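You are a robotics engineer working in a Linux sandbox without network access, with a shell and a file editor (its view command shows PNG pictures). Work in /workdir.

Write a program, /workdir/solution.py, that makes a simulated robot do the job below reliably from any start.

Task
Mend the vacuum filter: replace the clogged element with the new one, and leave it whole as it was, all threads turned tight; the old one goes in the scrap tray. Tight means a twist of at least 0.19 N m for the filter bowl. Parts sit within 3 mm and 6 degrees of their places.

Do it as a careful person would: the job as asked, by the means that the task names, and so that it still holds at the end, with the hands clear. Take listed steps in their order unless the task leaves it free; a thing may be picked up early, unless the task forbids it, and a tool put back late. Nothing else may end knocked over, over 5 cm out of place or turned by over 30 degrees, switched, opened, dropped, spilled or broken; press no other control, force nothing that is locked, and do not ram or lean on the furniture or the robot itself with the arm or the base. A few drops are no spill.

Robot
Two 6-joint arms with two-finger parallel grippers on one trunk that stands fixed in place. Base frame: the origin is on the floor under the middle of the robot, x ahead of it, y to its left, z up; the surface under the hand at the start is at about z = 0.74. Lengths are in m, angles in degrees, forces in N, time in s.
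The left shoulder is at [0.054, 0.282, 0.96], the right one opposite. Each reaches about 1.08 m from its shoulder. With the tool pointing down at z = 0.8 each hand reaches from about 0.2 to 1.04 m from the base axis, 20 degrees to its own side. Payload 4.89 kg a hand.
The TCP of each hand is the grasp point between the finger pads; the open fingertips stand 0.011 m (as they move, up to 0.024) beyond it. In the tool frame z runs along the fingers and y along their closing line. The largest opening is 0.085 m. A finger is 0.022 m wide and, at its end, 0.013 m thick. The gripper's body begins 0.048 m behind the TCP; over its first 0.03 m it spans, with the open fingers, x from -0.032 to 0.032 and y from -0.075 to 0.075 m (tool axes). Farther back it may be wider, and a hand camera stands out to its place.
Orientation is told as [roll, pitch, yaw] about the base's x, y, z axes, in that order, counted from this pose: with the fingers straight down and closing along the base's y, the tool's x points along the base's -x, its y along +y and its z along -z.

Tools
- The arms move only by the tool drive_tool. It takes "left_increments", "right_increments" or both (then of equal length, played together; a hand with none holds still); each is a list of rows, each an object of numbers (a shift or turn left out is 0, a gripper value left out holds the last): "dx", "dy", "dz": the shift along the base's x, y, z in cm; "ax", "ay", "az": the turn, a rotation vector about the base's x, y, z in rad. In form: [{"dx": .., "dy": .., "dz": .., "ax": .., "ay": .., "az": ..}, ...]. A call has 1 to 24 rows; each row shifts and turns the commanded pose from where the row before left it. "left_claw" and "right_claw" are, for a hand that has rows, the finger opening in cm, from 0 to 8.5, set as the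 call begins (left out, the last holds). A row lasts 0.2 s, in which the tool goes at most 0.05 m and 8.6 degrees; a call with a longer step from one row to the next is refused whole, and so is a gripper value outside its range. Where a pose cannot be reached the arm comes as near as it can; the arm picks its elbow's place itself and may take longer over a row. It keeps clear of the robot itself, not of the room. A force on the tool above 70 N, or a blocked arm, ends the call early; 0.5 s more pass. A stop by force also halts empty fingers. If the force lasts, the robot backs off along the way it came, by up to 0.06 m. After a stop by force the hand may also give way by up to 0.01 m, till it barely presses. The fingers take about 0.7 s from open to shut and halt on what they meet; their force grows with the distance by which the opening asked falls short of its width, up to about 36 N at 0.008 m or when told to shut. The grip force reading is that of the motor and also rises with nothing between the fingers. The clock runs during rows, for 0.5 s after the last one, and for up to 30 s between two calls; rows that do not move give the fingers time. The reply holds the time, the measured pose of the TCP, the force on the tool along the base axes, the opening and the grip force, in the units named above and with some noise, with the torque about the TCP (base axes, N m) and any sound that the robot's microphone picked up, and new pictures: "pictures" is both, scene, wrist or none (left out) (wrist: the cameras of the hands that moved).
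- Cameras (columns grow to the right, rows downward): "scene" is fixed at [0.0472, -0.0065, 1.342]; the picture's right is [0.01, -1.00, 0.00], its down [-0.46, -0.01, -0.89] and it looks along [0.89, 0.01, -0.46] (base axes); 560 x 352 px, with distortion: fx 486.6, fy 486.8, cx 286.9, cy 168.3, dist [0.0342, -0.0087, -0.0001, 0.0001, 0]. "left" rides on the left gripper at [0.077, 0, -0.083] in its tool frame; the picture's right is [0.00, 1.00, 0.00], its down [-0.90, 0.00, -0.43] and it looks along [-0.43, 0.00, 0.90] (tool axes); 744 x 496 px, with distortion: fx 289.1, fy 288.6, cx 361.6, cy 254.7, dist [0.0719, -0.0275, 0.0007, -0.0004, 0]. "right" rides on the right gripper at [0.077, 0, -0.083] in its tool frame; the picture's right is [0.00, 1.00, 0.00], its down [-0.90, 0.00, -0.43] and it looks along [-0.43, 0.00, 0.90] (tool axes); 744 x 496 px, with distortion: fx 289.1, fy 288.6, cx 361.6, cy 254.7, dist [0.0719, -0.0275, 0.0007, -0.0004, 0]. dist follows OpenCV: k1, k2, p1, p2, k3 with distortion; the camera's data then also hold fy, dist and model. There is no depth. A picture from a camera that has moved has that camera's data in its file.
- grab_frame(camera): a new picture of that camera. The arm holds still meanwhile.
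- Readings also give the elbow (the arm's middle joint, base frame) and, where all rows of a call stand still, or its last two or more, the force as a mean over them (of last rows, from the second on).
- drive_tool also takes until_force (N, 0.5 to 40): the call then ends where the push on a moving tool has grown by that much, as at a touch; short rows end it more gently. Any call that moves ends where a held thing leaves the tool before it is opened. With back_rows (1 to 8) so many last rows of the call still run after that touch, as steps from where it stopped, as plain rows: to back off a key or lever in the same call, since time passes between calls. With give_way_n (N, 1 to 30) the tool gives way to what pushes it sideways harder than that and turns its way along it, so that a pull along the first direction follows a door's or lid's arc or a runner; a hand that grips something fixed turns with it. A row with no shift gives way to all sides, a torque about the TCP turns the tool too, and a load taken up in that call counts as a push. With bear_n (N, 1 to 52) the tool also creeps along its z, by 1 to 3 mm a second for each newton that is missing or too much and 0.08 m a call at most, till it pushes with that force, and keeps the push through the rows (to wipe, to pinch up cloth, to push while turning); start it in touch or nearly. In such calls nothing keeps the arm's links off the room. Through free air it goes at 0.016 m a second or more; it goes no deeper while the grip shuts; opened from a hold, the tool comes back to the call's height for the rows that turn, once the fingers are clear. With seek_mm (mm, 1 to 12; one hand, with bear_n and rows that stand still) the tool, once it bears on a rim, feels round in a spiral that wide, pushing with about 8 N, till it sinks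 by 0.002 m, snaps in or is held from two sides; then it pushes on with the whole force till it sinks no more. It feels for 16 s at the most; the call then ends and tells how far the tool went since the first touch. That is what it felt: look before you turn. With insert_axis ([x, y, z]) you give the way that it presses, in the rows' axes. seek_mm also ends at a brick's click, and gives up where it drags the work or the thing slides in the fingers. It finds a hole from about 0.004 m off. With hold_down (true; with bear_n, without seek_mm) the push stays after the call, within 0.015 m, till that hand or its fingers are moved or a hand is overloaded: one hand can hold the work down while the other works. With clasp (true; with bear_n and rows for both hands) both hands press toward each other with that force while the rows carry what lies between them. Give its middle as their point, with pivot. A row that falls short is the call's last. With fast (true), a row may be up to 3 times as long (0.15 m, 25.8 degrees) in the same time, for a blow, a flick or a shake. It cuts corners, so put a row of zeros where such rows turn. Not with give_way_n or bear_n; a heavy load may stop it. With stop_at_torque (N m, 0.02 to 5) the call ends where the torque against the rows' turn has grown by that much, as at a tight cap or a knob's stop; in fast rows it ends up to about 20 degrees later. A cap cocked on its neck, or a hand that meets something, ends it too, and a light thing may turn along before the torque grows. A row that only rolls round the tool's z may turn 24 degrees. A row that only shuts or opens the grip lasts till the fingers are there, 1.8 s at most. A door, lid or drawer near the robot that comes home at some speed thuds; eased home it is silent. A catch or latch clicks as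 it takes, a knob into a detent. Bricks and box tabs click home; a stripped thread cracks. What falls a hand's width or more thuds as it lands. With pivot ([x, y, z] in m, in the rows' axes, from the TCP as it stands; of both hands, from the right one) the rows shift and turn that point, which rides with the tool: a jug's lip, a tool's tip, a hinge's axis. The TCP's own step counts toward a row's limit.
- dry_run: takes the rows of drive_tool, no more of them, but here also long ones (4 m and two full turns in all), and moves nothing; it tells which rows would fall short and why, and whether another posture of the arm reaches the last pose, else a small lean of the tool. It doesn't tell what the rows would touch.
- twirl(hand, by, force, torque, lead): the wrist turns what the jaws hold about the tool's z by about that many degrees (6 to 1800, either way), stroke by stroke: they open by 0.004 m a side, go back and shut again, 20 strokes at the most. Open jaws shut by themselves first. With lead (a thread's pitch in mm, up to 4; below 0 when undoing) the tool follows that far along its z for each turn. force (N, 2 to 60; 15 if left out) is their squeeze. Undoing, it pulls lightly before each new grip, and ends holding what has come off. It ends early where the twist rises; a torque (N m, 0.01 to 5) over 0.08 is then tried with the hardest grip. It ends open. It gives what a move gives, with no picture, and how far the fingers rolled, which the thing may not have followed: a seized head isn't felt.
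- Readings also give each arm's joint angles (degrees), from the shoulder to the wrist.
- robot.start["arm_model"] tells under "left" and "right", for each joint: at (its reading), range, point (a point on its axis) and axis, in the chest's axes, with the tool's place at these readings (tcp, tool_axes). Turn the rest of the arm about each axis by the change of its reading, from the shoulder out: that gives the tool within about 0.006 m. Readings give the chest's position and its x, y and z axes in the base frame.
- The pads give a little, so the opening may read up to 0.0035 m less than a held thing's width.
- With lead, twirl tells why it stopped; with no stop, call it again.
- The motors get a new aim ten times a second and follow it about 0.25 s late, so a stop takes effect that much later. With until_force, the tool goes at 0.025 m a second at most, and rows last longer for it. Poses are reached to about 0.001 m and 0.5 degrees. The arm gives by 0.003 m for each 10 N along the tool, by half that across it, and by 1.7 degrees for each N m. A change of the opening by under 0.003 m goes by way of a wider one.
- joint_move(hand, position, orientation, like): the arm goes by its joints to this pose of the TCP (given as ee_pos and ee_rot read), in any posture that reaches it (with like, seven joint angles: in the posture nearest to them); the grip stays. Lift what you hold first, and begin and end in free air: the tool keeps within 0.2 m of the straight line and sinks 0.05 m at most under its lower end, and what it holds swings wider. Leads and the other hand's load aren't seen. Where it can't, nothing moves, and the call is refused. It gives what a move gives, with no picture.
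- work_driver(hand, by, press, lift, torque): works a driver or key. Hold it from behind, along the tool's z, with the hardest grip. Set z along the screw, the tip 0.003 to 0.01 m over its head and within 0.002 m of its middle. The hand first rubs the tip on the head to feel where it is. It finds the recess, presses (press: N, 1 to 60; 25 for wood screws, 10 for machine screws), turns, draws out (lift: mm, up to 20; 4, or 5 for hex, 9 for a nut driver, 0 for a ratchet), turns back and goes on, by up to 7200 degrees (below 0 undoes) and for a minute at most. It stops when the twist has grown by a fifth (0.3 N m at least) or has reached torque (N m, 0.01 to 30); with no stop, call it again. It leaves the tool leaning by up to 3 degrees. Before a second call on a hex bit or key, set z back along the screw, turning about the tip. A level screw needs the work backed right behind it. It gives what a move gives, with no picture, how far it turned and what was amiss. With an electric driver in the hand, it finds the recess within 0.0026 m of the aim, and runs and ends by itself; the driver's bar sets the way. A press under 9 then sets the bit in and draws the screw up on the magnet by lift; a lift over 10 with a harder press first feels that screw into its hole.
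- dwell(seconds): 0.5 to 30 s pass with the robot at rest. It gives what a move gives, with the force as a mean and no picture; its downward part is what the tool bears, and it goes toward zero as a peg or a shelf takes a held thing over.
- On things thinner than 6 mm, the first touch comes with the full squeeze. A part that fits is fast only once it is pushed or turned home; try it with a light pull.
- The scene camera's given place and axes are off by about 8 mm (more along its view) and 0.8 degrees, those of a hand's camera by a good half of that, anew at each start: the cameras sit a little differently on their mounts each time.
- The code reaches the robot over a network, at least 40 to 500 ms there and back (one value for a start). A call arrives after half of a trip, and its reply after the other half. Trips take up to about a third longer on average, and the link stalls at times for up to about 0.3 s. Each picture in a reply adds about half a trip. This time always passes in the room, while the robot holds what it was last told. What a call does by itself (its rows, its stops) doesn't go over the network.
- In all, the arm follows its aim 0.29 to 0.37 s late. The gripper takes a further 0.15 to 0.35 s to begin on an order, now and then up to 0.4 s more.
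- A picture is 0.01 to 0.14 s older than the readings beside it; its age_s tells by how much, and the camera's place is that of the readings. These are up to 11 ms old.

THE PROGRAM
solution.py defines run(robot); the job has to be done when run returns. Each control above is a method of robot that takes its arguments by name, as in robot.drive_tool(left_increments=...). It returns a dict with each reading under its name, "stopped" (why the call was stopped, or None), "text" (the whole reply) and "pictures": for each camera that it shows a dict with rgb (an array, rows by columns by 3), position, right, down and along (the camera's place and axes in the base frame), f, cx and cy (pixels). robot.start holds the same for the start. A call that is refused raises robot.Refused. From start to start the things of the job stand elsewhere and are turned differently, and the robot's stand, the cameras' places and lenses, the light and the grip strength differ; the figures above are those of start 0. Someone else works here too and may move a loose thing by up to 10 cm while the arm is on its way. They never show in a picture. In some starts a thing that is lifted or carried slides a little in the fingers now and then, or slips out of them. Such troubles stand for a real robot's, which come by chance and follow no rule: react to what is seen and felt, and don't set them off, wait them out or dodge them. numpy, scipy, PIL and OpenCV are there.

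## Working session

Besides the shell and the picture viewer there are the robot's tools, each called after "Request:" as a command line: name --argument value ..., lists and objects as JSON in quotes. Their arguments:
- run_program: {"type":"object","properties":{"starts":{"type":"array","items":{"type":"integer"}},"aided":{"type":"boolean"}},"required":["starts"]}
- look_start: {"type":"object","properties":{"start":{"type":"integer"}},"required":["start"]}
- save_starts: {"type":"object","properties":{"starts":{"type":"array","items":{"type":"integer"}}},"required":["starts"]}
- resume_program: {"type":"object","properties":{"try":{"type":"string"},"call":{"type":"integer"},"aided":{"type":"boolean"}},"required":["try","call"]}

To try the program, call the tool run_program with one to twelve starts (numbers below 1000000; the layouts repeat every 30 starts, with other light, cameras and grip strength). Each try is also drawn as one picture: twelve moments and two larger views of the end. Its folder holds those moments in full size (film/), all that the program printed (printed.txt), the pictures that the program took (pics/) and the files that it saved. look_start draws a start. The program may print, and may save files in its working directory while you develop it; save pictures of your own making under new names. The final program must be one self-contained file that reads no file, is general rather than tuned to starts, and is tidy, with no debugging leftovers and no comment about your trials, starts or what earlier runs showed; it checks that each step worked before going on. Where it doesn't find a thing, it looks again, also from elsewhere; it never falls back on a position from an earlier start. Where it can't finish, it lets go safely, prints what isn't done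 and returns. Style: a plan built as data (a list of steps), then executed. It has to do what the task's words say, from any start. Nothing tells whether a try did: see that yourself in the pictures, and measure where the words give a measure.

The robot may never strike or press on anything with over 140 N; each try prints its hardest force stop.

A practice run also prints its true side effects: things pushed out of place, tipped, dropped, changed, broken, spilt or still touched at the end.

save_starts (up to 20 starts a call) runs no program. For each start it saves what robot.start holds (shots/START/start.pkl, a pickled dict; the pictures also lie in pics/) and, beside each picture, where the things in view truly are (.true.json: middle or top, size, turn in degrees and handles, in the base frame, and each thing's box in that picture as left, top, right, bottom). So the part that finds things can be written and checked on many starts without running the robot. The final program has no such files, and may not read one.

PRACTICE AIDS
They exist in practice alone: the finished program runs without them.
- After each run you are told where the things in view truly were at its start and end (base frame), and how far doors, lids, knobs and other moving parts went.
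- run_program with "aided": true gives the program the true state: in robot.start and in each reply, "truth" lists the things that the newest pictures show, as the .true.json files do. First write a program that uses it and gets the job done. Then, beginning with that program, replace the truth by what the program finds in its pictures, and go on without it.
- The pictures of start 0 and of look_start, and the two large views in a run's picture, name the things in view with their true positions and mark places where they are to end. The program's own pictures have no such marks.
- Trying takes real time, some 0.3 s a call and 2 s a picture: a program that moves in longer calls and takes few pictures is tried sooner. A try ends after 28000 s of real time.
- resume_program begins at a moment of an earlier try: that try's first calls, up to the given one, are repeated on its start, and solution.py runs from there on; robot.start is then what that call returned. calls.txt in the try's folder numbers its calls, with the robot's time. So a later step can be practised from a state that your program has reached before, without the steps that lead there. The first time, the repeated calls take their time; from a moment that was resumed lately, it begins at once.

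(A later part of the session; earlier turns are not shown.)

```bash
cd /workdir; cat dev/build.sh; wc -l dev/core.py; cat dev/tail.py dev/drop.py dev/inj.py
```

```text
#!/bin/sh
# dev build: core + instrumentation (+ optional extra)
cd /workdir; cat dev/core.py dev/tail.py $1 > solution.py; python -m py_compile solution.py
1104 dev/core.py


# ================= dev instrumentation =================
import pickle, time, builtins, traceback
LOG = open('log.txt', 'w')
def log(*a): builtins.print(*a, file=LOG, flush=True)
def print(*a): log('PRINT', *a); builtins.print(*a)
def rd(x, n=4): return np.round(np.asarray(x, float), n).tolist()
DEV = dict(job=None, n=0, calls=0, truth={}, hook=None)
NAMES = {BOWL: 'filter bowl', OLD: 'clogged element', NEW: 'new element'}
class Proxy:
    def __init__(s, r): s.r = r; s.Refused = r.Refused; s.start = r.start
    def drive_tool(s, **k):
        if DEV['calls'] > DEV.get('cap', 700): raise SystemError('cap')
        if DEV['hook']:
            r = DEV['hook'](s.r, k)
            if r is not None: return r
        r = s.r.drive_tool(**k); DEV['calls'] += 1; side = 'left' if 'left_increments' in k else 'right'; g = lambda n: r.get(f'{side}_{n}')
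        o = {a: b for a, b in k.items() if 'incr' not in a}
        log(f"  {DEV['calls']} {side[0]} t={r['clock']} n={len(k[side+'_increments'])} {o or ''} p={g('ee_pos')} r={g('ee_rot')} F={g('ft_force')} M={g('moment')} gap={g('finger_gap')}")
        extra = [l for l in r['text'].split('\n') if not l.startswith(('clock', 'left_', 'right_', 'chest', 'right joints', 'left joints', 'stops so far'))]
        if extra: log('      TEXT', [e.replace("the force on the tool changed by as much as was asked; the commanded pose now lies on the row's line, as far along as the tool got", 'TOUCH')[:260] for e in extra])
        return r
    def dry_run(s, **k):
        r = s.r.dry_run(**k); DEV['calls'] += 1
        if 'would fall short' in r['text']: log('      DRY', r['text'][:300].replace('\n', ' | '))
        return r
    def grab_frame(s, **k):
        r = s.r.grab_frame(**k); DEV['calls'] += 1; DEV['n'] += 1; h = DEV['job'].hand; t = r.get('truth')
        if isinstance(t, dict): t = t['things']
        for x in t or []: DEV['truth'][x['name']] = x
        p = dict(r['pictures'][k['camera']]); p['jpg'] = cv2.imencode('.png', p.pop('rgb'))[1]
        sc = DEV['job'].scene
        pickle.dump(dict(pic=p, pos=h.position, R=h.axes, gap=h.gap, truth=t, mount=h.mount, tints=list(h.tints), side=h.side, load=h.load and (h.load.part.name, h.load.middle, h.load.axis, h.load.width),
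                         sites=(sc.filter, sc.tray, sc.leaflet)), open(f"v{DEV['n']:03d}.pkl", 'wb'))
        log(f"  {DEV['calls']} VIEW v{DEV['n']:03d}")
        return r
def tr(part):
    t = DEV['truth'].get(NAMES[part]); return t and (t['centre'], 'tilt', t['tilt'], 'yaw', t['yaw'])
def watch(name, show):
    f = globals()[name]
    def g(*a, **k):
        t0 = time.time(); r = f(*a, **k); log(f'   * {name} {time.time()-t0:.1f}s', show(a, r)); return r
    globals()[name] = g
watch('find_site', lambda a, r: ({id(FILTER_MARKS): 'filter', id(TRAY_MARKS): 'tray', id(LEAFLET_MARKS): 'leaflet'}[id(a[0])], rd(r[0], 3), round(r[1], 2)))
watch('fit_mount', lambda a, r: (rd(r), rd(a[0].mount * 1000, 1), tr(OLD)))
watch('measure', lambda a, r: (a[0].name, rd(r[0][:3]), rd(r[0][3:], 2), 'tilt', round(tilt(r[0])), 'fit', round(r[1], 2), 'TRUE', tr(a[0])))
watch('likely_poses', lambda a, r: (a[0].name, len(a[2]), [(rd(p[:3], 3), round(tilt(p)), round(q, 2)) for p, q in r[:6 if a[3] > 4 else 1]]))
def method(name, show=None):
    f = getattr(Job, name)
    def g(s, *a, **k):
        if not show: log('>>', name, *[getattr(x, 'name', x) for x in a if not isinstance(x, list)]); return f(s, *a, **k)
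        t0 = time.time(); r = f(s, *a, **k); log(f'   * {name} {time.time()-t0:.1f}s', show(s, a, r)); return r
    setattr(Job, name, g)
for n in ('pick', 'put', 'unscrew', 'make_safe', 'calibrate', 'screw_on'): method(n)
method('choose', lambda s, a, r: (len(a[0]), rd(r[0][-1][:5], 3), round(r[1], 3), 'awk', round(s.awkwardness(r[0][-1], r[1], a[1] if len(a) > 1 else None), 2)))
method('take_up', lambda s, a, r: (rd(s.hand.load.middle), rd(s.hand.load.axis, 2)))
watch('has_colour', lambda a, r: r)
method('is_at', lambda s, a, r: (a[0].name, a[1], bool(r)))
_init = Job.__init__
def init(s, r): _init(s, r); DEV['job'] = s
Job.__init__ = init
def _wrap(step):
    def check(job, *a): log('==== CHECK', step.goal); return getattr(Job, step.check.__name__)(job, *a)
    return step._replace(check=check, action=getattr(Job, step.action.__name__))
PLAN = [_wrap(s) for s in PLAN]
_run = run
def run(robot):
    t0 = time.process_time()
    try: _run(Proxy(robot))
    except SystemError: log('CAP')
    except Exception: log(traceback.format_exc()); raise
    log('cpu', time.process_time() - t0)

# ---- dev: emulate a slip at a random point of a carry
import json
def inject(choose_part):
    """choose_part(name, nth carry) -> bool"""
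    rng = np.random.default_rng(); seen = {}
    def hook(r, k):
        job = DEV['job']; h = job.hand; key = f'{h.side}_increments'
        if not h.load or 'until_force' in k or len(k[key]) < 8 or f'{h.side}_claw' in k: return None
        part = h.load.part; seen[part] = seen.get(part, 0) + 1
        if not choose_part(part, seen[part]): return None
        rows = k[key]; moving = [i for i, w in enumerate(rows) if abs(w['dx']) + abs(w['dy']) > 0.3]
        if len(moving) < 3: return None
        cut = int(rng.choice(moving)); cut = max(1, cut)
        r.drive_tool(**{key: rows[:cut]})
        r.drive_tool(**{key: (rows[cut:] + [{}] * 3)[:3], f'{h.side}_claw': 100 * (2 * part.radius + 0.004)})
        out = r.drive_tool(**{key: [{}], f'{h.side}_claw': 0})
        out['stopped'] = 'stopped in row 1: the held thing left the tool; the commanded pose is now the measured one'
        log('INJECTED SLIP', part.name, 'row', cut, 'of', len(rows), out[f'{h.side}_ee_pos'])
        return out
    DEV['hook'] = hook

_target = [(BOWL, 1), (OLD, 1), (NEW, 1), (BOWL, 2)][np.random.default_rng().integers(4)]
inject(lambda part, nth: (part, nth) == _target)
```

```bash
cd /workdir; sed -n 1,420p dev/core.py
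```

```text
"""Replace the clogged element of a vacuum filter.

Lengths are in m, angles in degrees, forces in N and twists in N m; places are in the base frame.
A "site" is (x, y, yaw) of a thing that stands flat on the bench, a "pose" is the middle and the
axis of a loose part, and a "stance" is (x, y, z, yaw, pitch, roll) of a hand.
The job itself is the list PLAN at the end of the file.
"""
import heapq
import math
from collections import namedtuple
from contextlib import suppress
from itertools import product

import cv2
import numpy as np
from scipy.ndimage import maximum_filter1d
from scipy.optimize import least_squares
from scipy.spatial.transform import Rotation

UP = np.array([0.0, 0.0, 1.0])
BENCH = 0.74


class Trouble(Exception):
    """Something did not go as meant; the step may be tried again."""


class OutOfReach(Trouble):
    """No stance was found that the arm can take."""


# ---------------------------------------------------------------- geometry

def unit(v):
    return v / np.maximum(np.linalg.norm(v, axis=-1, keepdims=True), 1e-9)


def wrap(angle):
    return (angle + 180.0) % 360.0 - 180.0


def bearing(v):
    return math.degrees(math.atan2(v[1], v[0]))


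def apart(a, b):
    """Distance as seen from above."""
    return np.linalg.norm(np.asarray(a)[..., :2] - np.asarray(b)[..., :2], axis=-1)


def ramp(value, low, high):
    return np.clip((value - low) / (high - low), 0.0, 1.0)


def lattice(*axes):
    return np.stack(np.meshgrid(*axes, indexing="ij"), -1).reshape(-1, len(axes)).astype(float)


def block(*ranges, spacing=0.01):
    return lattice(*(np.linspace(low, high, math.ceil(abs(high - low) / spacing) + 1) for low, high in ranges))


def to_world(site, points):
    """Points given in a site's axes, with heights above the bench; site may be a stack."""
    site, points = np.asarray(site, float)[..., None, :], np.asarray(points, float)
    cos, sin = np.cos(np.radians(site[..., 2])), np.sin(np.radians(site[..., 2]))
    x = site[..., 0] + cos * points[:, 0] - sin * points[:, 1]
    y = site[..., 1] + sin * points[:, 0] + cos * points[:, 1]
    return np.stack([x, y, np.broadcast_to(BENCH + points[:, 2], x.shape)], -1)


def to_site(site, points):
    cos, sin = math.cos(math.radians(site[2])), math.sin(math.radians(site[2]))
    return (np.asarray(points)[..., :2] - site[:2]) @ np.array([[cos, -sin], [sin, cos]])


def covers(site, half, points, margin=0.0):
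    """Whether points lie over a rectangle at a site, grown by margin."""
    return (np.abs(to_site(site, points)) < np.add(half, margin)).all(-1)


def tool_axes(yaw, pitch=0.0, roll=0.0):
    return Rotation.from_euler("xyz", [roll, pitch, yaw], degrees=True).as_matrix() * [-1, 1, -1]


def raised(stance, by):
    return stance + [0, 0, by, 0, 0, 0]


def in_batches(score, trials, size=2000):
    return np.concatenate([score(trials[i:i + size]) for i in range(0, len(trials), size)])


def climb(score, start, spread, rounds=8, count=120):
    """The best point near start and its score, by shrinking random search; score takes a stack."""
    random, best = np.random.default_rng(0), np.array(start, float)
    for shrink in 0.65 ** np.arange(rounds):
        trials = best + random.normal(size=(count, len(best))) * spread * shrink
        trials[0] = best
        values = score(trials)
        best = trials[values.argmax()]
    return best, float(values.max())


# ---------------------------------------------------------------- the things

# Half sizes are along and across the way a thing faces; tops are heights above the bench.
PLATE_HALF, PLATE_TOP = (0.05, 0.07), 0.005
HEAD_HALF, HEAD_TOP = (0.034, 0.034), 0.042
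FITTINGS_HALF, FITTINGS_TOP = (0.011, 0.074), 0.034
NECK_RADIUS, NECK_TOP, THREAD_PITCH, THREAD_LENGTH = 0.024, 0.057, 0.003, 0.009
SCREWS, SCREW_RADIUS = lattice([-0.038, 0.038], [-0.058, 0.058], [0.0075]), 0.0048
TRAY_HALF, TRAY_WALL, TRAY_FLOOR, TRAY_TOP = (0.055, 0.075), 0.006, 0.004, 0.035
LEAFLET_HALF, LEAFLET_TOP, LEAFLET_SLOPE = (0.0965, 0.21), 0.265, 1.9
CLUTTER_TOP = 0.05


def rectangle(half, margin, height, count=5):
    """Points round a rectangle that is grown by margin."""
    steps = np.linspace(-1, 1, count)
    edge = np.vstack([lattice(steps, [-1, 1]), lattice([-1, 1], steps[1:-1])])
    return np.c_[edge * np.add(half, margin), np.full(len(edge), height)]


def leaflet_face(across, heights):
    y, z = lattice(across, heights).T
    return np.c_[z / LEAFLET_SLOPE - LEAFLET_HALF[0], y, z]


# A thing that stands flat is known by its marks: (points, colour, whether they have that colour).
FILTER_MARKS = [(rectangle(HEAD_HALF, -0.006, HEAD_TOP), "blue", True),
                (lattice([0], [-0.065, -0.055, -0.045, 0.045, 0.055, 0.065], [0.025]), "brass", True),
                (rectangle(PLATE_HALF, -0.006, PLATE_TOP, 3), "bench", False),
                (rectangle(PLATE_HALF, 0.012, 0.0), "bench", True)]
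TRAY_MARKS = [(rectangle(TRAY_HALF, -0.008, TRAY_TOP), "red", True),
              (rectangle(TRAY_HALF, 0.01, TRAY_TOP / 2), "red", False)]
LEAFLET_MARKS = [(leaflet_face(np.linspace(-0.2, 0.2, 9), [0.008]), "paper", True),
                 (leaflet_face(np.linspace(-0.2, 0.2, 9), [0.0]) - [0.01, 0, 0], "paper", False),
                 (leaflet_face([-0.202, 0.202], np.linspace(0.02, 0.17, 5)), "paper", True),
                 (leaflet_face([-0.222, 0.222], np.linspace(0.02, 0.17, 5)), "paper", False),
                 (leaflet_face(np.linspace(-0.17, 0.17, 5), [0.04, 0.1, 0.16]), "bench", False)]

# A loose part is a cylinder, known by the outlines of its bands. A band runs from low to high
# along the axis, counted from the part's middle, and is padded all round by its rounding. Just
# inside its outline the map edge is higher than just outside by about step, and the map fill
# is 1. Its weights are those of the outline's low end, high end and sides.
Band = namedtuple("Band", "low high radius rounding edge step fill weights")
Part = namedtuple("Part", "name radius height grip_height bands")
RING = Band(-0.035, -0.0185, 0.0283, 0.0, "dark", 0.35, "black", (1.0, 1.0, 1.5))
GLASS = Band(-0.0185, 0.0255, 0.0175, 0.009, "glass", 0.03, None, (0.0, 0.8, 0.8))
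CAPS = Band(-0.026, 0.026, 0.0147, 0.0, "dark", 0.4, "black", (1.0, 1.0, 0.0))
PLEATS = Band(-0.022, 0.022, 0.0142, 0.0, "solid", 0.4, "white", (0.0, 0.0, 2.0))
BOWL = Part("the bowl", 0.0285, 0.070, 0.042, (RING, GLASS))
OLD = Part("the clogged element", 0.015, 0.052, 0.041, (CAPS, PLEATS._replace(fill="brown")))
NEW = Part("the new element", 0.015, 0.052, 0.041, (CAPS, PLEATS))


def tilt(pose):
    return math.degrees(math.acos(np.clip(unit(pose[3:])[2], -1, 1)))


def half_span(part, share):
    """How far a part reaches from its middle in a direction that has this share along its axis."""
    return abs(share) * part.height / 2 + math.sqrt(max(0.0, 1 - share ** 2)) * part.radius


def resting(part, spots, axis=UP):
    """The poses of a part that rests on spots (x, y, z) with its axis as given."""
    return np.concatenate(np.broadcast_arrays(np.asarray(spots) + half_span(part, axis[2]) * UP, axis), -1)


def over_part(part, pose, points, margin):
    """Whether points lie over a part, grown by margin."""
    lean = math.hypot(pose[3], pose[4])
    if lean < 0.1:
        return apart(points, pose) < part.radius + margin
    return covers([*pose[:2], bearing(pose[3:])], (half_span(part, lean), part.radius), points, margin)


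# ---------------------------------------------------------------- seeing

class View:
    """One picture of a hand camera, as maps of what each pixel looks like (NaN where hidden).

    Lightness and the red and blue tints are logarithms counted from the bench's own colour,
    which takes out the camera's exposure and colour cast.
    """
    GREY = (0.14, 0.11)
    MAPS = {
        "light": lambda light, r, b: light,
        "dark": lambda light, r, b: -light - 3 * np.minimum(np.hypot(r - View.GREY[0], b - View.GREY[1]), 0.2),
        "stain": lambda light, r, b: np.maximum(ramp(np.hypot(r, b), 0, 0.17), ramp(light, -0.8, -1.2)),
        "solid": lambda *colour: View.MAPS["stain"](*colour) + View.MAPS["dark"](*colour) / 2 - 1.5 * colour[2],
        "bench": lambda light, r, b: ramp(np.hypot(r, b), 0.12, 0.07) * ramp(light, -1.3, -1.0),
        "blue": lambda light, r, b: ramp(b - r, 0.3, 0.6),
        "red": lambda light, r, b: ramp(r + np.minimum(b, 0), 0.4, 0.6),
        "brass": lambda light, r, b: ramp(-b, 0.1, 0.25) * ramp(r, 0.1, 0.2),
        "brown": lambda light, r, b: ramp(r - b, 0.25, 0.55) * ramp(-b, 0.0, 0.1),
        "black": lambda light, r, b: np.maximum(ramp(np.hypot(r - 0.14, b - 0.1), 0.13, 0.07) * ramp(light, 0.1, -0.2),
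                                                ramp(light - abs(r - b), -0.9, -1.3) * ramp(abs(r - b), 0.8, 0.4)),
        "white": lambda light, r, b: ramp(np.hypot(r - 0.15, b - 0.03), 0.14, 0.1) * ramp(light, -1.5, -1.1),
        "glass": lambda light, r, b: -np.sqrt((r - 0.15) ** 2 + (b - 0.11) ** 2 + (0.15 * light) ** 2),
        "paper": lambda light, r, b: ramp(r + b, 0.1, 0.17) * ramp(light, -0.1, 0.2) * ramp(abs(r - b), 0.4, 0.25),
    }

    def __init__(self, picture, hand):
        self.hand, self.maps = hand, {}
        self.place = np.array(picture["position"], float)
        self.axes = np.array([picture[name] for name in ("right", "down", "along")], float)
        self.lens = np.array([[picture["f"], 0, picture["cx"]], [0, picture["fy"], picture["cy"]], [0, 0, 1]])
        rgb = picture["rgb"].astype(np.float32)
        straighten = cv2.initUndistortRectifyMap(self.lens, np.array(picture["dist"], float), None,
                                                 self.lens, rgb.shape[1::-1], cv2.CV_32FC1)
        rgb = cv2.remap(rgb, *straighten, cv2.INTER_LINEAR, borderValue=(np.nan,) * 3)
        sharp, soft = (np.log(cv2.GaussianBlur(rgb, (5, 5), blur) + 6) for blur in (0.6, 1.0))
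        colour = np.dstack([sharp.mean(2), soft[..., 0] - soft[..., 1], soft[..., 2] - soft[..., 1]])
        for solid in hand.solids(hand.gap, hand.load):
            corners = np.clip(self.pixels(hand.position + solid @ hand.axes.T), -5000, 5000)
            hull = cv2.convexHull(corners.astype(np.int32))
            cv2.fillConvexPoly(colour, hull, (np.nan,) * 3)
            cv2.polylines(colour, [hull], True, (np.nan,) * 3, 13)
        self.colour = colour - self.bench_colour(colour[np.isfinite(colour[..., 0])][::7])

    def bench_colour(self, samples):
        """The commonest of the greener tints, steadied over this camera's pictures, and its lightness."""
        greenness = -samples[:, 1:].sum(1)
        green = samples[greenness >= np.percentile(greenness, 70)]
        counts, *edges = np.histogram2d(*green[:, 1:].T, bins=100, range=[[-0.6, 0.4]] * 2)
        peak = np.unravel_index(cv2.GaussianBlur(counts, (0, 0), 1.5).argmax(), counts.shape)
        self.hand.tints.append([edge[i:i + 2].mean() for edge, i in zip(edges, peak)])
        tint = np.median(self.hand.tints, 0)
        nearest = np.argsort(np.linalg.norm(samples[:, 1:] - tint, axis=1))[:len(samples) // 10]
        return np.float32([np.median(samples[nearest, 0]), *tint])

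    @property
    def eye(self):
        return self.place + self.hand.mount[:3] @ self.axes

    def pixels(self, points):
        axes = Rotation.from_rotvec(self.hand.mount[3:]).as_matrix() @ self.axes
        seen = (points - self.eye) @ (self.lens @ axes).T
        return seen[..., :2] / np.maximum(seen[..., 2:], 1e-4)

    def read(self, name, points):
        """The named map at points of the room, which come as rows by columns by 3."""
        if name not in self.maps:
            self.maps[name] = self.MAPS[name](*np.moveaxis(self.colour, -1, 0)).astype(np.float32)
        at = np.clip(self.pixels(points), -10, 5000).astype(np.float32)
        return cv2.remap(self.maps[name], at, None, cv2.INTER_LINEAR, borderValue=np.nan)


def find_site(marks, views, around, span):
    """The site within span of around at which a thing's marks fit best, and how well (0 to 1)."""
    def score(sites):
        shares = []
        for points, colour, wanted in marks:
            values = np.hstack([view.read(colour, to_world(sites, points)) for view in views])
            agreed = np.nansum(values if wanted else 1 - values, 1)
            shares.append(agreed / np.maximum(np.isfinite(values).sum(1), len(points)))
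        return np.prod(np.add(shares, 0.02) / 1.02, 0)

    steps = np.arange(-span, span + 0.01, 0.015)
    trials = around + lattice(steps, steps, np.arange(-75, 90, 15))
    leaders = trials[np.argsort(-in_batches(score, trials))[:6]]
    return max((climb(score, site, [0.01, 0.01, 6]) for site in leaders), key=lambda found: found[1])


def sight_screws(view, site, slack):
    """The screws of the filter's plate within slack of where they should be, as {number: pixel}."""
    cell, rim = 0.00025, 30
    span = np.arange(-rim - round(slack / cell), rim + round(slack / cell) + 1) * cell
    around = lattice(span, span, [0]).reshape(len(span), len(span), 3)
    spot = np.hypot(*np.mgrid[-rim:rim + 1, -rim:rim + 1]) * cell > SCREW_RADIUS
    spot = cv2.GaussianBlur(spot.astype(np.float32), (0, 0), 2)
    found = {}
    for number, screw in enumerate(to_world(site, SCREWS)):
        patch = view.read("light", screw + around)
        if np.isfinite(patch).all():
            _, match, _, (column, row) = cv2.minMaxLoc(cv2.matchTemplate(patch, spot, cv2.TM_CCOEFF_NORMED))
            if match > 0.8:
                found[number] = view.pixels(screw + around[row + rim, column + rim])
    return found


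def fit_mount(hand, views, site):
    """Correct a hand camera's mount from views of the plate's screws; gives the filter's exact site."""
    def misfit(values):
        hand.mount, jitter = values[:6], values[9:].reshape(-1, 3)
        screws = to_world(values[6:9], SCREWS)
        gaps = [((view.pixels(screws[list(found)] + shift) - list(found.values())) / 0.25).ravel()
                for view, found, shift in zip(views, sightings, jitter) if found]
        return np.concatenate([*gaps, values[:3] / 0.004, values[3:6] / 0.007, jitter.ravel() / 0.0007])

    values = np.r_[hand.mount, site, np.zeros(3 * len(views))]
    for slack in (0.013, 0.003):
        sightings = [sight_screws(view, values[6:9], slack) for view in views]
        values = least_squares(misfit, values, loss="soft_l1", x_scale="jac").x
        hand.mount = values[:6]
    if sum(len(found) >= 2 for found in sightings) < 3:
        raise Trouble("the screws of the filter's plate were not made out")
    return values[6:9]


def sight_frame(poses, eye):
    """For each pose its axes (toward the eye, across, along the part) and the eye's place in them."""
    axis = unit(poses[:, 3:])
    level = ((eye - poses[:, :3]) * axis).sum(1, keepdims=True)
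    toward = eye - poses[:, :3] - level * axis
    axes = np.stack([unit(toward), np.cross(axis, unit(toward)), axis], 1)
    return axes, np.linalg.norm(toward, axis=1, keepdims=True), level


def on_part(poses, axes, angle, radius, height):
    local = np.broadcast_arrays(radius * np.cos(angle), radius * np.sin(angle), height)
    return poses[:, None, :3] + np.stack(local, -1) @ axes


def outline(band, distance, level, count):
    """A band's outline for eyes at some distance from its axis and some level along it.

    Gives, for points on it: the angle from the eye's side, the height, the way outward (its
    radial and its axial share) and the weight.
    """
    pieces = []
    angle = (np.arange(count) + 0.5) * 2 * np.pi / count
    facing = distance * np.cos(angle) - band.radius
    for height, end, weight in zip((band.low, band.high), (-1, 1), band.weights):
        if weight:
            rise = level - height
            scale = np.sign(end * facing - rise) / (np.hypot(rise, facing) + 1e-9)
            pieces.append((angle, height, -rise * scale, facing * scale, weight * ((facing > 0) ^ (end * rise > 0))))
    if band.weights[2]:
        heights = np.linspace(band.low, band.high, count // 4 + 2)[1:-1]
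        graze = np.arccos(band.radius / np.maximum(distance, band.radius))
        length = (band.high - band.low) / 0.05 * distance * (distance > band.radius) / np.hypot(distance, level)
        pieces += [(side * graze, heights, 1.0, 0.0, band.weights[2] * length) for side in (-1, 1)]
    return [np.hstack(column) for column in zip(*(np.broadcast_arrays(*piece) for piece in pieces))]


def likeness(part, views, blur, count):
    """A score of poses (1 at the most): how well the part's outlines fit the views to within blur."""
    def score(poses):
        agreed = seen = whole = 0.0
        for view, band in product(views, part.bands):
            axes, distance, level = sight_frame(poses, view.eye)
            angle, height, radial, axial, weight = outline(band, distance, level, count)
            inside, outside = (on_part(poses, axes, angle, band.radius + off * radial, height + off * axial)
                               for off in (band.rounding - blur, band.rounding + blur))
            fit = np.tanh((view.read(band.edge, inside) - view.read(band.edge, outside)) / band.step)
            if band.fill:
                fit -= 0.5 * (1 - view.read(band.fill, inside))
            agreed, seen = agreed + np.nansum(weight * fit, 1), seen + (weight * np.isfinite(fit)).sum(1)
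            whole = whole + weight.sum(1)
        return agreed / np.maximum(seen, whole / len(views))
    return score


def has_colour(part, pose, views):
    """Whether the side of a part that faces the camera has the part's own colour."""
    band = next(band for band in part.bands if band.fill and band.weights[2])
    angle, share = lattice([-0.5, 0, 0.5], [0.3, 0.5, 0.7]).T
    values = [view.read(band.fill, on_part(pose[None], sight_frame(pose[None], view.eye)[0], angle, band.radius,
                                           band.low + share * (band.high - band.low))) for view in views]
    return np.nansum(values) > 0.4 * np.isfinite(values).sum()


def directions(tilts, step):
    lean, turn = np.radians(lattice(tilts, np.arange(0, 360, step))).T
    return np.unique(np.round(np.c_[np.sin(lean) * np.cos(turn), np.sin(lean) * np.sin(turn), np.cos(lean)], 6), axis=0)


def flat_poses(part, spots):
    """The ways in which a part can stand or lie on the spots; an element's two ends are alike."""
    axes = directions([0, 90, 180], 15)
    return np.vstack([resting(part, spots, axis) for axis in axes if part is BOWL or axis @ [0.01, 1, 1] > 0])


def likely_poses(part, views, trials, count, loose=False):
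    """The best fitting poses near the trials, with their fits, the best first.

    They keep their heights and tilts unless loose.
    """
    values, found = in_batches(likeness(part, views, 0.003, 12), trials), []
    for _ in range(count):
        pose = trials[values.argmax()]
        values[(apart(trials, pose) < 0.012) & (trials[:, 3:] @ pose[3:] > 0.8)] = -2
        found.append(refine(likeness(part, views, 0.002, 20), pose, 0.003, loose))
    return sorted(found, key=lambda each: -each[1])


def refine(score, pose, spread, loose=False):
    swing = 30 * spread * (loose or abs(pose[5]) < 0.5)
    pose, fit = climb(score, pose, [spread, spread, spread * loose, swing, swing, swing * loose], 6, 150 if loose else 60)
    return np.r_[pose[:3], unit(pose[3:])], fit


def measure(part, views, spots):
    """The pose near the spots that fits close views best, and how well; it rests flat unless it clearly doesn't."""
    flat = flat_poses(part, spots)
    perched = np.vstack([resting(part, spots + lift * UP, axis)
                         for lift, axis in product((0.0, 0.013), directions([0, 30, 55], 30))])
    sharp, best = likeness(part, views, 0.0013, 32), []
    for trials, loose in ((flat, False), (perched, True)):
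        fits = [refine(sharp, pose, 0.0012, loose) for pose, _ in likely_poses(part, views, trials, 4, loose)[:2]]
        best.append(max(fits, key=lambda each: each[1]))
    (rested, rested_fit), (leaning, leaning_fit) = best
    alike = np.linalg.norm(leaning[:3] - rested[:3]) < 0.008 and abs(leaning[3:] @ rested[3:]) > 0.98
    return leaning if leaning_fit > rested_fit + 0.1 and not alike else rested, max(rested_fit, leaning_fit)


# ---------------------------------------------------------------- the bench

class Scene:
    """What is known of the bench and of the things on it."""
    CELL = 0.005

    def __init__(self):
        self.filter = self.tray = self.leaflet = None
        self.poses = {}
        xs, ys = np.arange(0.1, 1.3, self.CELL), np.arange(-0.9, 0.9, self.CELL)
```

```bash
cd /workdir; sed -n 420,780p dev/core.py
```

```text
        xs, ys = np.arange(0.1, 1.3, self.CELL), np.arange(-0.9, 0.9, self.CELL)
        self.cells = lattice(xs, ys, [BENCH]).reshape(len(xs), len(ys), 3)
        self.bare = np.zeros(self.cells.shape[:2], bool)

    @property
    def seat(self):
        """The middle of the head's top, where the element and the bowl belong."""
        return np.array([*self.filter[:2], BENCH + HEAD_TOP])

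    def note(self, views):
        """Take in where the bench is bare now, and where the tray stands if it is in sight."""
        bench = np.fmax.reduce([view.read("bench", self.cells) for view in views])
        self.bare = np.where(np.isnan(bench), self.bare, bench > 0.5)
        site, fit = find_site(TRAY_MARKS, views, self.tray, 0.12)
        if fit > 0.82:
            self.tray = site

    def cell_of(self, points):
        index = np.round((points[..., :2] - self.cells[0, 0, :2]) / self.CELL).astype(int)
        return tuple(np.moveaxis(np.clip(index, 0, np.subtract(self.bare.shape, 1)), -1, 0))

    def depth_in(self, region):
        return cv2.distanceTransform(region.astype(np.uint8), cv2.DIST_L2, 5) * self.CELL

    def inland(self):
        """For each cell, how far it lies inside the bench's edge."""
        _, labels, stats, _ = cv2.connectedComponentsWithStats((self.depth_in(self.bare) > 0.006).astype(np.uint8))
        top = cv2.findNonZero((labels == 1 + stats[1:, cv2.CC_STAT_AREA].argmax()).astype(np.uint8))
        return self.depth_in(cv2.fillConvexPoly(np.zeros(self.bare.shape, np.uint8), cv2.convexHull(top), 1))

    def ground(self, points):
        """The points, put on whatever a part would rest on there."""
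        level = np.select([covers(self.filter, HEAD_HALF, points), covers(self.filter, PLATE_HALF, points),
                           covers(self.tray, TRAY_HALF, points)], [HEAD_TOP, PLATE_TOP, TRAY_FLOOR], 0.0)
        return np.concatenate([points[..., :2], BENCH + level[..., None]], -1)

    def leaflet_top(self, points, margin=0.0):
        depth = to_site(self.leaflet, points)[..., 0] + LEAFLET_HALF[0] + margin
        return covers(self.leaflet, LEAFLET_HALF, points, margin) * np.clip(depth * LEAFLET_SLOPE, 0, LEAFLET_TOP)

    def relief(self, points, margin, without=None):
        """The height of the known things at these points, with each of them grown by margin."""
        tops = [top * covers(self.filter, half, points, margin) for half, top in
                ((PLATE_HALF, PLATE_TOP), (FITTINGS_HALF, FITTINGS_TOP), (HEAD_HALF, HEAD_TOP))]
        tops.append(NECK_TOP * (apart(points, self.filter) < NECK_RADIUS + margin))
        tops.append(covers(self.tray, TRAY_HALF, points, margin)
                    * np.where(covers(self.tray, TRAY_HALF, points, -TRAY_WALL - margin), TRAY_FLOOR, TRAY_TOP))
        tops.append(self.leaflet_top(points, margin))
        tops += [(pose[2] - BENCH + half_span(part, pose[5])) * over_part(part, pose, points, margin)
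                 for part, pose in self.poses.items() if part is not without]
        return BENCH + np.max(tops, 0)

    def clutter(self, points):
        """The height to allow for unknown things, where the bench was not seen bare."""
        return BENCH + CLUTTER_TOP * ~(self.bare[self.cell_of(points)] | (self.relief(points, 0.012) > BENCH))

    def vacant(self, part, spots):
        """Those of the spots where no other part is known to be; the bowl may cover an element on the filter."""
        for other, pose in self.poses.items():
            if other is not part and not (part is BOWL and apart(pose, self.filter) < 0.01):
                spots = spots[~over_part(other, pose, spots, 0.005)]
        return spots

    def suspects(self, views):
        """Spots of the bench near which the views show something other than the bench."""
        near = np.zeros(self.bare.shape, np.uint8)
        inland = self.inland() > 0.005
        for view in views:
            stained = (view.read("stain", self.cells + 0.015 * UP) > 0.7) & inland
            rays = self.cells[stained] + np.linspace(0, 1, 16)[:, None, None] * (view.eye - self.cells[stained])
            stained[stained] = (rays[..., 2] >= BENCH + self.leaflet_top(rays, 0.01)).all(0)
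            near |= cv2.morphologyEx(stained.astype(np.uint8), cv2.MORPH_OPEN, np.ones((2, 2), np.uint8))
        spots = self.cells[(self.depth_in(1 - near) < 0.025) & inland]
        return self.ground(spots[self.leaflet_top(spots) == 0])

    def free_spots(self, part):
        """Spots near the filter where a part can stand with room round it, as (cost, spot)."""
        cells = self.cells[::4, ::4]
        room = self.depth_in(self.bare & (self.relief(self.cells, 0.0) == BENCH))[::4, ::4]
        cost = (apart(cells, self.filter) + 4 * np.maximum(part.radius + 0.05 - room, 0)
                + 1.5 * np.maximum(0.17 - self.inland()[::4, ::4], 0))
        fits = (room > part.radius + 0.015) & (apart(cells, self.filter) > 0.11)
        return sorted(zip(10 * cost[fits], cells[fits]), key=lambda each: each[0])[:25]


# ---------------------------------------------------------------- the hands

# A load is a part as it sits in the fingers: its width between them, its middle and axis in the tool frame.
Load = namedtuple("Load", "part width middle axis")
PITCHES = (-25, 68)


def gripped(part, pose, stance):
    """The load that a part makes when the fingers shut on it at a stance, across it or end to end."""
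    middle, axis = np.array([pose[:3] - stance[:3], pose[3:]]) @ tool_axes(*stance[3:])
    width, kept = (part.height, [0, 1, 0]) if abs(axis[1]) > 0.7 else (2 * part.radius, [1, 0, 1])
    return Load(part, width, middle * [1, 0, 1], unit(axis * kept))


def resting_pitch(load):
    """The pitch at which a load sets down flat and most upright, and its axis then (1 up, 0 level, -1 down)."""
    pitches = wrap(math.degrees(math.atan2(load.axis[0], -load.axis[2])) + np.arange(0, 360, 90))
    ways = [(pitch, round(tool_axes(0, pitch)[2] @ load.axis)) for pitch in pitches if PITCHES[0] <= pitch <= PITCHES[1]]
    return max(ways, key=lambda way: way[1] if load.part is BOWL else abs(way[1]))


def fingertip(gap):
    """How far the fingers stand beyond the TCP at an opening."""
    return 0.011 + 0.0135 * math.sqrt(max(0.0, 1 - (gap / 0.085) ** 2))


class Hand:
    """One arm. Its rows are relative, so it keeps track of the stance that it was last told."""
    WIDE, RELEASE = 0.085, 0.019
    WRIST_BACK, WRIST_OUT, WRIST_ASIDE = 0.242, 0.1, 0.134
    FOLDED, STRETCHED = 0.16, 0.812
    UPPER_PARTS = np.vstack([block((-0.04, 0.04), (-0.04, 0.04), (-0.29, -0.08), spacing=0.02),
                             block((0.045, 0.1), (-0.025, 0.025), (-0.12, -0.075), spacing=0.015)])
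    JOINT = block(*[(-0.055, 0.055)] * 3, spacing=0.03)

    def __init__(self, robot, side):
        self.robot, self.side, self.sign = robot, side, 1 if side == "left" else -1
        self.shoulder = np.array([0.06, self.sign * 0.42, 0.96])
        self.mount, self.tints, self.filter_site = np.zeros(6), [], None
        self.load = None
        self.reply = robot.start
        self.aim = self.measured()

    def reading(self, name):
        return self.reply[f"{self.side}_{name}"]

    @property
    def position(self):
        return np.array(self.reading("ee_pos"))

    @property
    def axes(self):
        return tool_axes(*self.reading("ee_rot")[::-1])

    @property
    def gap(self):
        return self.reading("finger_gap")

    def measured(self):
        roll, pitch, yaw = self.reading("ee_rot")
        return self.stance(self.position, yaw, pitch) + [0, 0, 0, 0, 0, roll]

    def wrist(self, stance):
        """The arm's heading, the wrist's first joint and the end of the forearm at a stance."""
        along = tool_axes(*stance[3:])[:, 2]
        centre = stance[:3] - self.WRIST_BACK * along
        offset = math.asin(min(1.0, self.WRIST_ASIDE / apart(centre, self.shoulder)))
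        heading = math.radians(bearing(centre - self.shoulder)) + self.sign * offset
        across = np.array([-math.sin(heading), math.cos(heading), 0.0])
        joint = centre - self.WRIST_OUT * unit(np.cross(along, across))
        return math.degrees(heading), joint, joint + self.sign * self.WRIST_ASIDE * across

    def stance(self, position, yaw, pitch=0.0):
        """A stance, with its yaw wound the way that the wrist can go."""
        heading, _, _ = self.wrist(np.array([*position, yaw, pitch, 0.0]))
        return np.array([*position, heading + wrap(yaw - heading), pitch, 0.0])

    def spare_reach(self, stance):
        """Below 0 where the arm would be overstretched or folded against the trunk."""
        _, _, forearm = self.wrist(stance)
        return min(self.STRETCHED - np.linalg.norm(forearm - self.shoulder), apart(forearm, self.shoulder) - self.FOLDED)

    @staticmethod
    def solids(gap, load):
        """The gripper's body, links and pads and a load, if any, as points in the tool frame."""
        tip, inner = fingertip(gap), gap / 2
        solids = [block((-0.032, 0.032), (-0.075, 0.075), (-0.06, -0.048))]
        for side in (-1, 1):
            solids.append(block((-0.011, 0.011), (side * inner, side * (inner + 0.014)), (tip - 0.036, tip), spacing=0.008))
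            solids.append(block((-0.018, 0.018), (side * inner, side * (inner + 0.03)), (-0.048, tip - 0.036)))
        if load:
            pose = np.r_[load.middle, load.axis][None]
            angle, radius, height = lattice(np.linspace(0, 2 * np.pi, 13), [0, load.part.radius], [-0.5, 0.5]).T
            solids.append(on_part(pose, sight_frame(pose, np.ones(3))[0], angle, radius, height * load.part.height)[0])
        return solids

    def bulk(self, stance, gap, load=None):
        """Points all over the hand, the wrist and a load, in the room."""
        points = np.vstack([*self.solids(gap, load), self.UPPER_PARTS]) @ tool_axes(*stance[3:]).T + stance[:3]
        _, joint, forearm = self.wrist(stance)
        return np.vstack([points, joint + self.JOINT, forearm + self.JOINT])

    def rows(self, stances, stride, turn):
        """The way through the stances, as the stances passed and the rows between them."""
        path = [self.aim]
        for goal in stances:
            change = goal - path[-1]
            count = max(1, math.ceil(np.linalg.norm(change[:3]) / stride), math.ceil(np.linalg.norm(change[3:]) / turn))
            path.extend(np.linspace(path[-1], goal, count + 1)[1:])
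        rows = []
        for a, b in zip(path, path[1:]):
            spin = Rotation.from_matrix(tool_axes(*b[3:]) @ tool_axes(*a[3:]).T).as_rotvec()
            rows.append(dict(zip(("dx", "dy", "dz", "ax", "ay", "az"), map(float, [*100 * (b - a)[:3], *spin]))))
        return path[1:], rows

    def can_go(self, stances):
        _, rows = self.rows(stances, 0.2, 45)
        try:
            return "would fall short" not in self.robot.dry_run(**{f"{self.side}_increments": rows})["text"]
        except self.robot.Refused:
            return False

    def drive(self, *stances, opening=None, **feel):
        """Go through the stances; tells whether a touch or a twist named in feel ended it early."""
        path, rows = self.rows(stances, 0.02 if self.load else 0.04, 8.3)
        if opening is not None:
            feel[f"{self.side}_claw"] = 100 * min(opening, self.WIDE)
        for first in range(0, len(rows), 24):
            self.reply = self.robot.drive_tool(**{f"{self.side}_increments": rows[first:first + 24]}, **feel)
            self.aim = path[first:first + 24][-1].copy()
            stopped = self.reply["stopped"] or ""
            fell_short = "out of reach" in self.reply["text"]
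            if fell_short or "now the measured one" in stopped or "seek_mm" in feel:
                self.aim = self.measured()
            elif stopped or "bear_n" in feel:
                self.aim[2] = self.position[2]
            if self.load and ("left the tool" in stopped or self.gap < self.load.width / 2):
                name, self.load = self.load.part.name, None
                raise Trouble(f"{name} slipped out of the fingers")
            if fell_short or (stopped and not any(words in stopped for words in ("asked", "bears again"))):
                raise Trouble(f"the {self.side} hand was held up: {stopped or 'out of reach'}")
            if stopped:
                return True
        return False

    def ease_to(self, goal, force):
        """Go to a stance in short moves, which land more exactly than long ones; tells whether it met something."""
        for stance in self.rows([goal], 0.007, 8)[0]:
            if self.drive(stance, until_force=force) or np.linalg.norm(self.reading("ft_force")) > force + 1:
                return True
            self.aim += 0.15 * (self.measured() - self.aim)
        return False

    def shut_on(self, part, width):
        self.drive(self.aim, self.aim, opening=0.0)
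        if abs(self.gap + 0.002 - width) > 0.006:
            raise Trouble(f"the fingers closed to {self.gap:.3f} m, which is not on {part.name}")

    def let_go(self):
        self.load = None
        self.drive(self.aim, opening=self.gap + self.RELEASE)

    def look(self):
        return View(self.robot.grab_frame(camera=self.side)["pictures"][self.side], self)


# ---------------------------------------------------------------- the job

HIGH, LOWEST_EMPTY, HEADROOM = 1.1, BENCH + 0.12, 0.028
LOOKOUTS = [(0.45, -0.1), (0.72, -0.15), (0.45, -0.4), (0.45, 0.15), (0.68, 0.05)]
SWEEP = [(0, -0.3, 0), (0, 0.3, 0), (-0.05, 0, 0), (0.25, -0.35, 0), (0.25, 0.35, 0), (0, -0.55, 0), (0, 0.55, 0)]
TIGHT = 0.31
ASIDE, TRAY, SEAT = "aside", "tray", "seat"


class Job:
    """The robot's two hands, of which one works at a time, and what it knows."""

    def __init__(self, robot):
        self.hands = [Hand(robot, "right"), Hand(robot, "left")]
        self.hand = self.hands[0]
        self.scene = Scene()
        self.surveyed = False
        self.last_place, self.misses = {}, []
        self.thread = self.twist = 0.0

    # ---- getting about

    def clear_height(self, stance, gap):
        """How high the TCP must be over a stance to keep the hand well clear of everything."""
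        if self.scene.leaflet is None:
            return HIGH
        points = self.hand.bulk(stance, gap, self.hand.load)
        tops = np.maximum(self.scene.relief(points, 0.014), self.scene.clutter(points))
        return max(stance[2] + (tops - points[:, 2]).max() + HEADROOM, 0.0 if self.hand.load else LOWEST_EMPTY)

    def rise(self):
        lift = self.clear_height(self.hand.aim, self.hand.gap) - self.hand.aim[2]
        if lift > 0.003:
            self.hand.drive(raised(self.hand.aim, lift))

    def travel(self, goal, opening=None):
        """Go to a stance, or to the clear height above it, over whatever is in the way."""
        hand = self.hand
        self.rise()
        path = np.array([hand.aim, *hand.rows([goal], 0.018 if hand.load else 0.03, 8)[0]])
        floor = [self.clear_height(stance, max(hand.gap, opening or 0.0)) for stance in path]
        path[:, 2] = np.maximum(path[:, 2], maximum_filter1d(floor, 3))
        hand.drive(*path, np.r_[goal[:2], max(goal[2], floor[-1]), goal[3:]], opening=opening)

    def awkwardness(self, stance, gap, without):
        """A cost for how near the hand comes to things other than without, and to the end of its reach."""
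        spare, scene = self.hand.spare_reach(stance), self.scene
        if spare < 0:
            return math.inf
        points = self.hand.bulk(stance, gap)
        tops = [scene.relief(points, 0.002, without), scene.relief(points, 0.012, without), scene.clutter(points)]
        touching, close, unknown = np.maximum(tops - points[:, 2], 0.0)
        return 1000 * touching.max() + 60 * close.max() + 10 * unknown.sum() + 30 * max(0.0, 0.015 - spare)

    def choose(self, options, without=None):
        """Of options (cost, stances, opening), the roomiest that the arm can go through."""
        queue, refusals = sorted((option[0], index, False) for index, option in enumerate(options)), 0
        while queue and queue[0][0] < math.inf and refusals < 20:
            cost, index, weighed = heapq.heappop(queue)
            _, stances, opening = options[index]
            if not weighed:
                cost += sum(self.awkwardness(stance, opening, without) for stance in stances)
                heapq.heappush(queue, (cost, index, True))
            elif self.hand.can_go(stances):
                return stances, opening
            else:
                refusals += 1
        raise OutOfReach(f"the {self.hand.side} hand cannot get there")

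    def park(self):
        self.travel(self.hand.stance([0.42, 0.45 * self.hand.sign, HIGH], 0), Hand.WIDE)

    def take_hand_for(self, *places):
        """Go on with the hand at work if it reaches these places, else with the one that does better."""
        def reach(hand):
            spares = [hand.spare_reach(hand.stance([*place[:2], LOWEST_EMPTY], 0)) for place in places]
            return (*np.minimum(spares, 0.0), hand is self.hand)

        best = max(self.hands, key=reach)
        if best is not self.hand:
            self.park()
            self.hand = best
        if best.filter_site is None:
            self.calibrate(self.look_at(self.scene.seat, 0.28, (-35, 35)))
        self.scene.filter = best.filter_site

    # ---- looking

    def look_at(self, target, distance, turns):
        """Views from a distance with the fingers pointing at target, one for each turn of the hand."""
        hand, options, views = self.hand, [], []
        for swing, pitch in product((0, 30, -30, 60, -60, 90, -90), (0, -15, 15, -30)):
            stances = [hand.stance(target - distance * tool_axes(yaw, pitch)[:, 2], yaw, pitch)
                       for yaw in self.scene.filter[2] + swing + np.array(turns)]
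            if abs(stances[-1][3] - hand.aim[3]) < abs(stances[0][3] - hand.aim[3]):
                stances.reverse()
            options.append((abs(swing) / 90 + abs(pitch) / 15, stances, Hand.WIDE))
        for stance in self.choose(options)[0]:
            self.travel(stance, Hand.WIDE)
            views.append(hand.look())
        return views

    def calibrate(self, far_views):
        views = far_views + self.look_at(self.scene.seat, 0.115, (-85, -30, 30, 85))
        self.hand.filter_site = self.scene.filter = fit_mount(self.hand, views, self.scene.filter)

    def find_filter(self, views):
        for x, y in LOOKOUTS:
            self.travel(self.hand.stance([x, y, HIGH], 0))
            views.append(self.hand.look())
```

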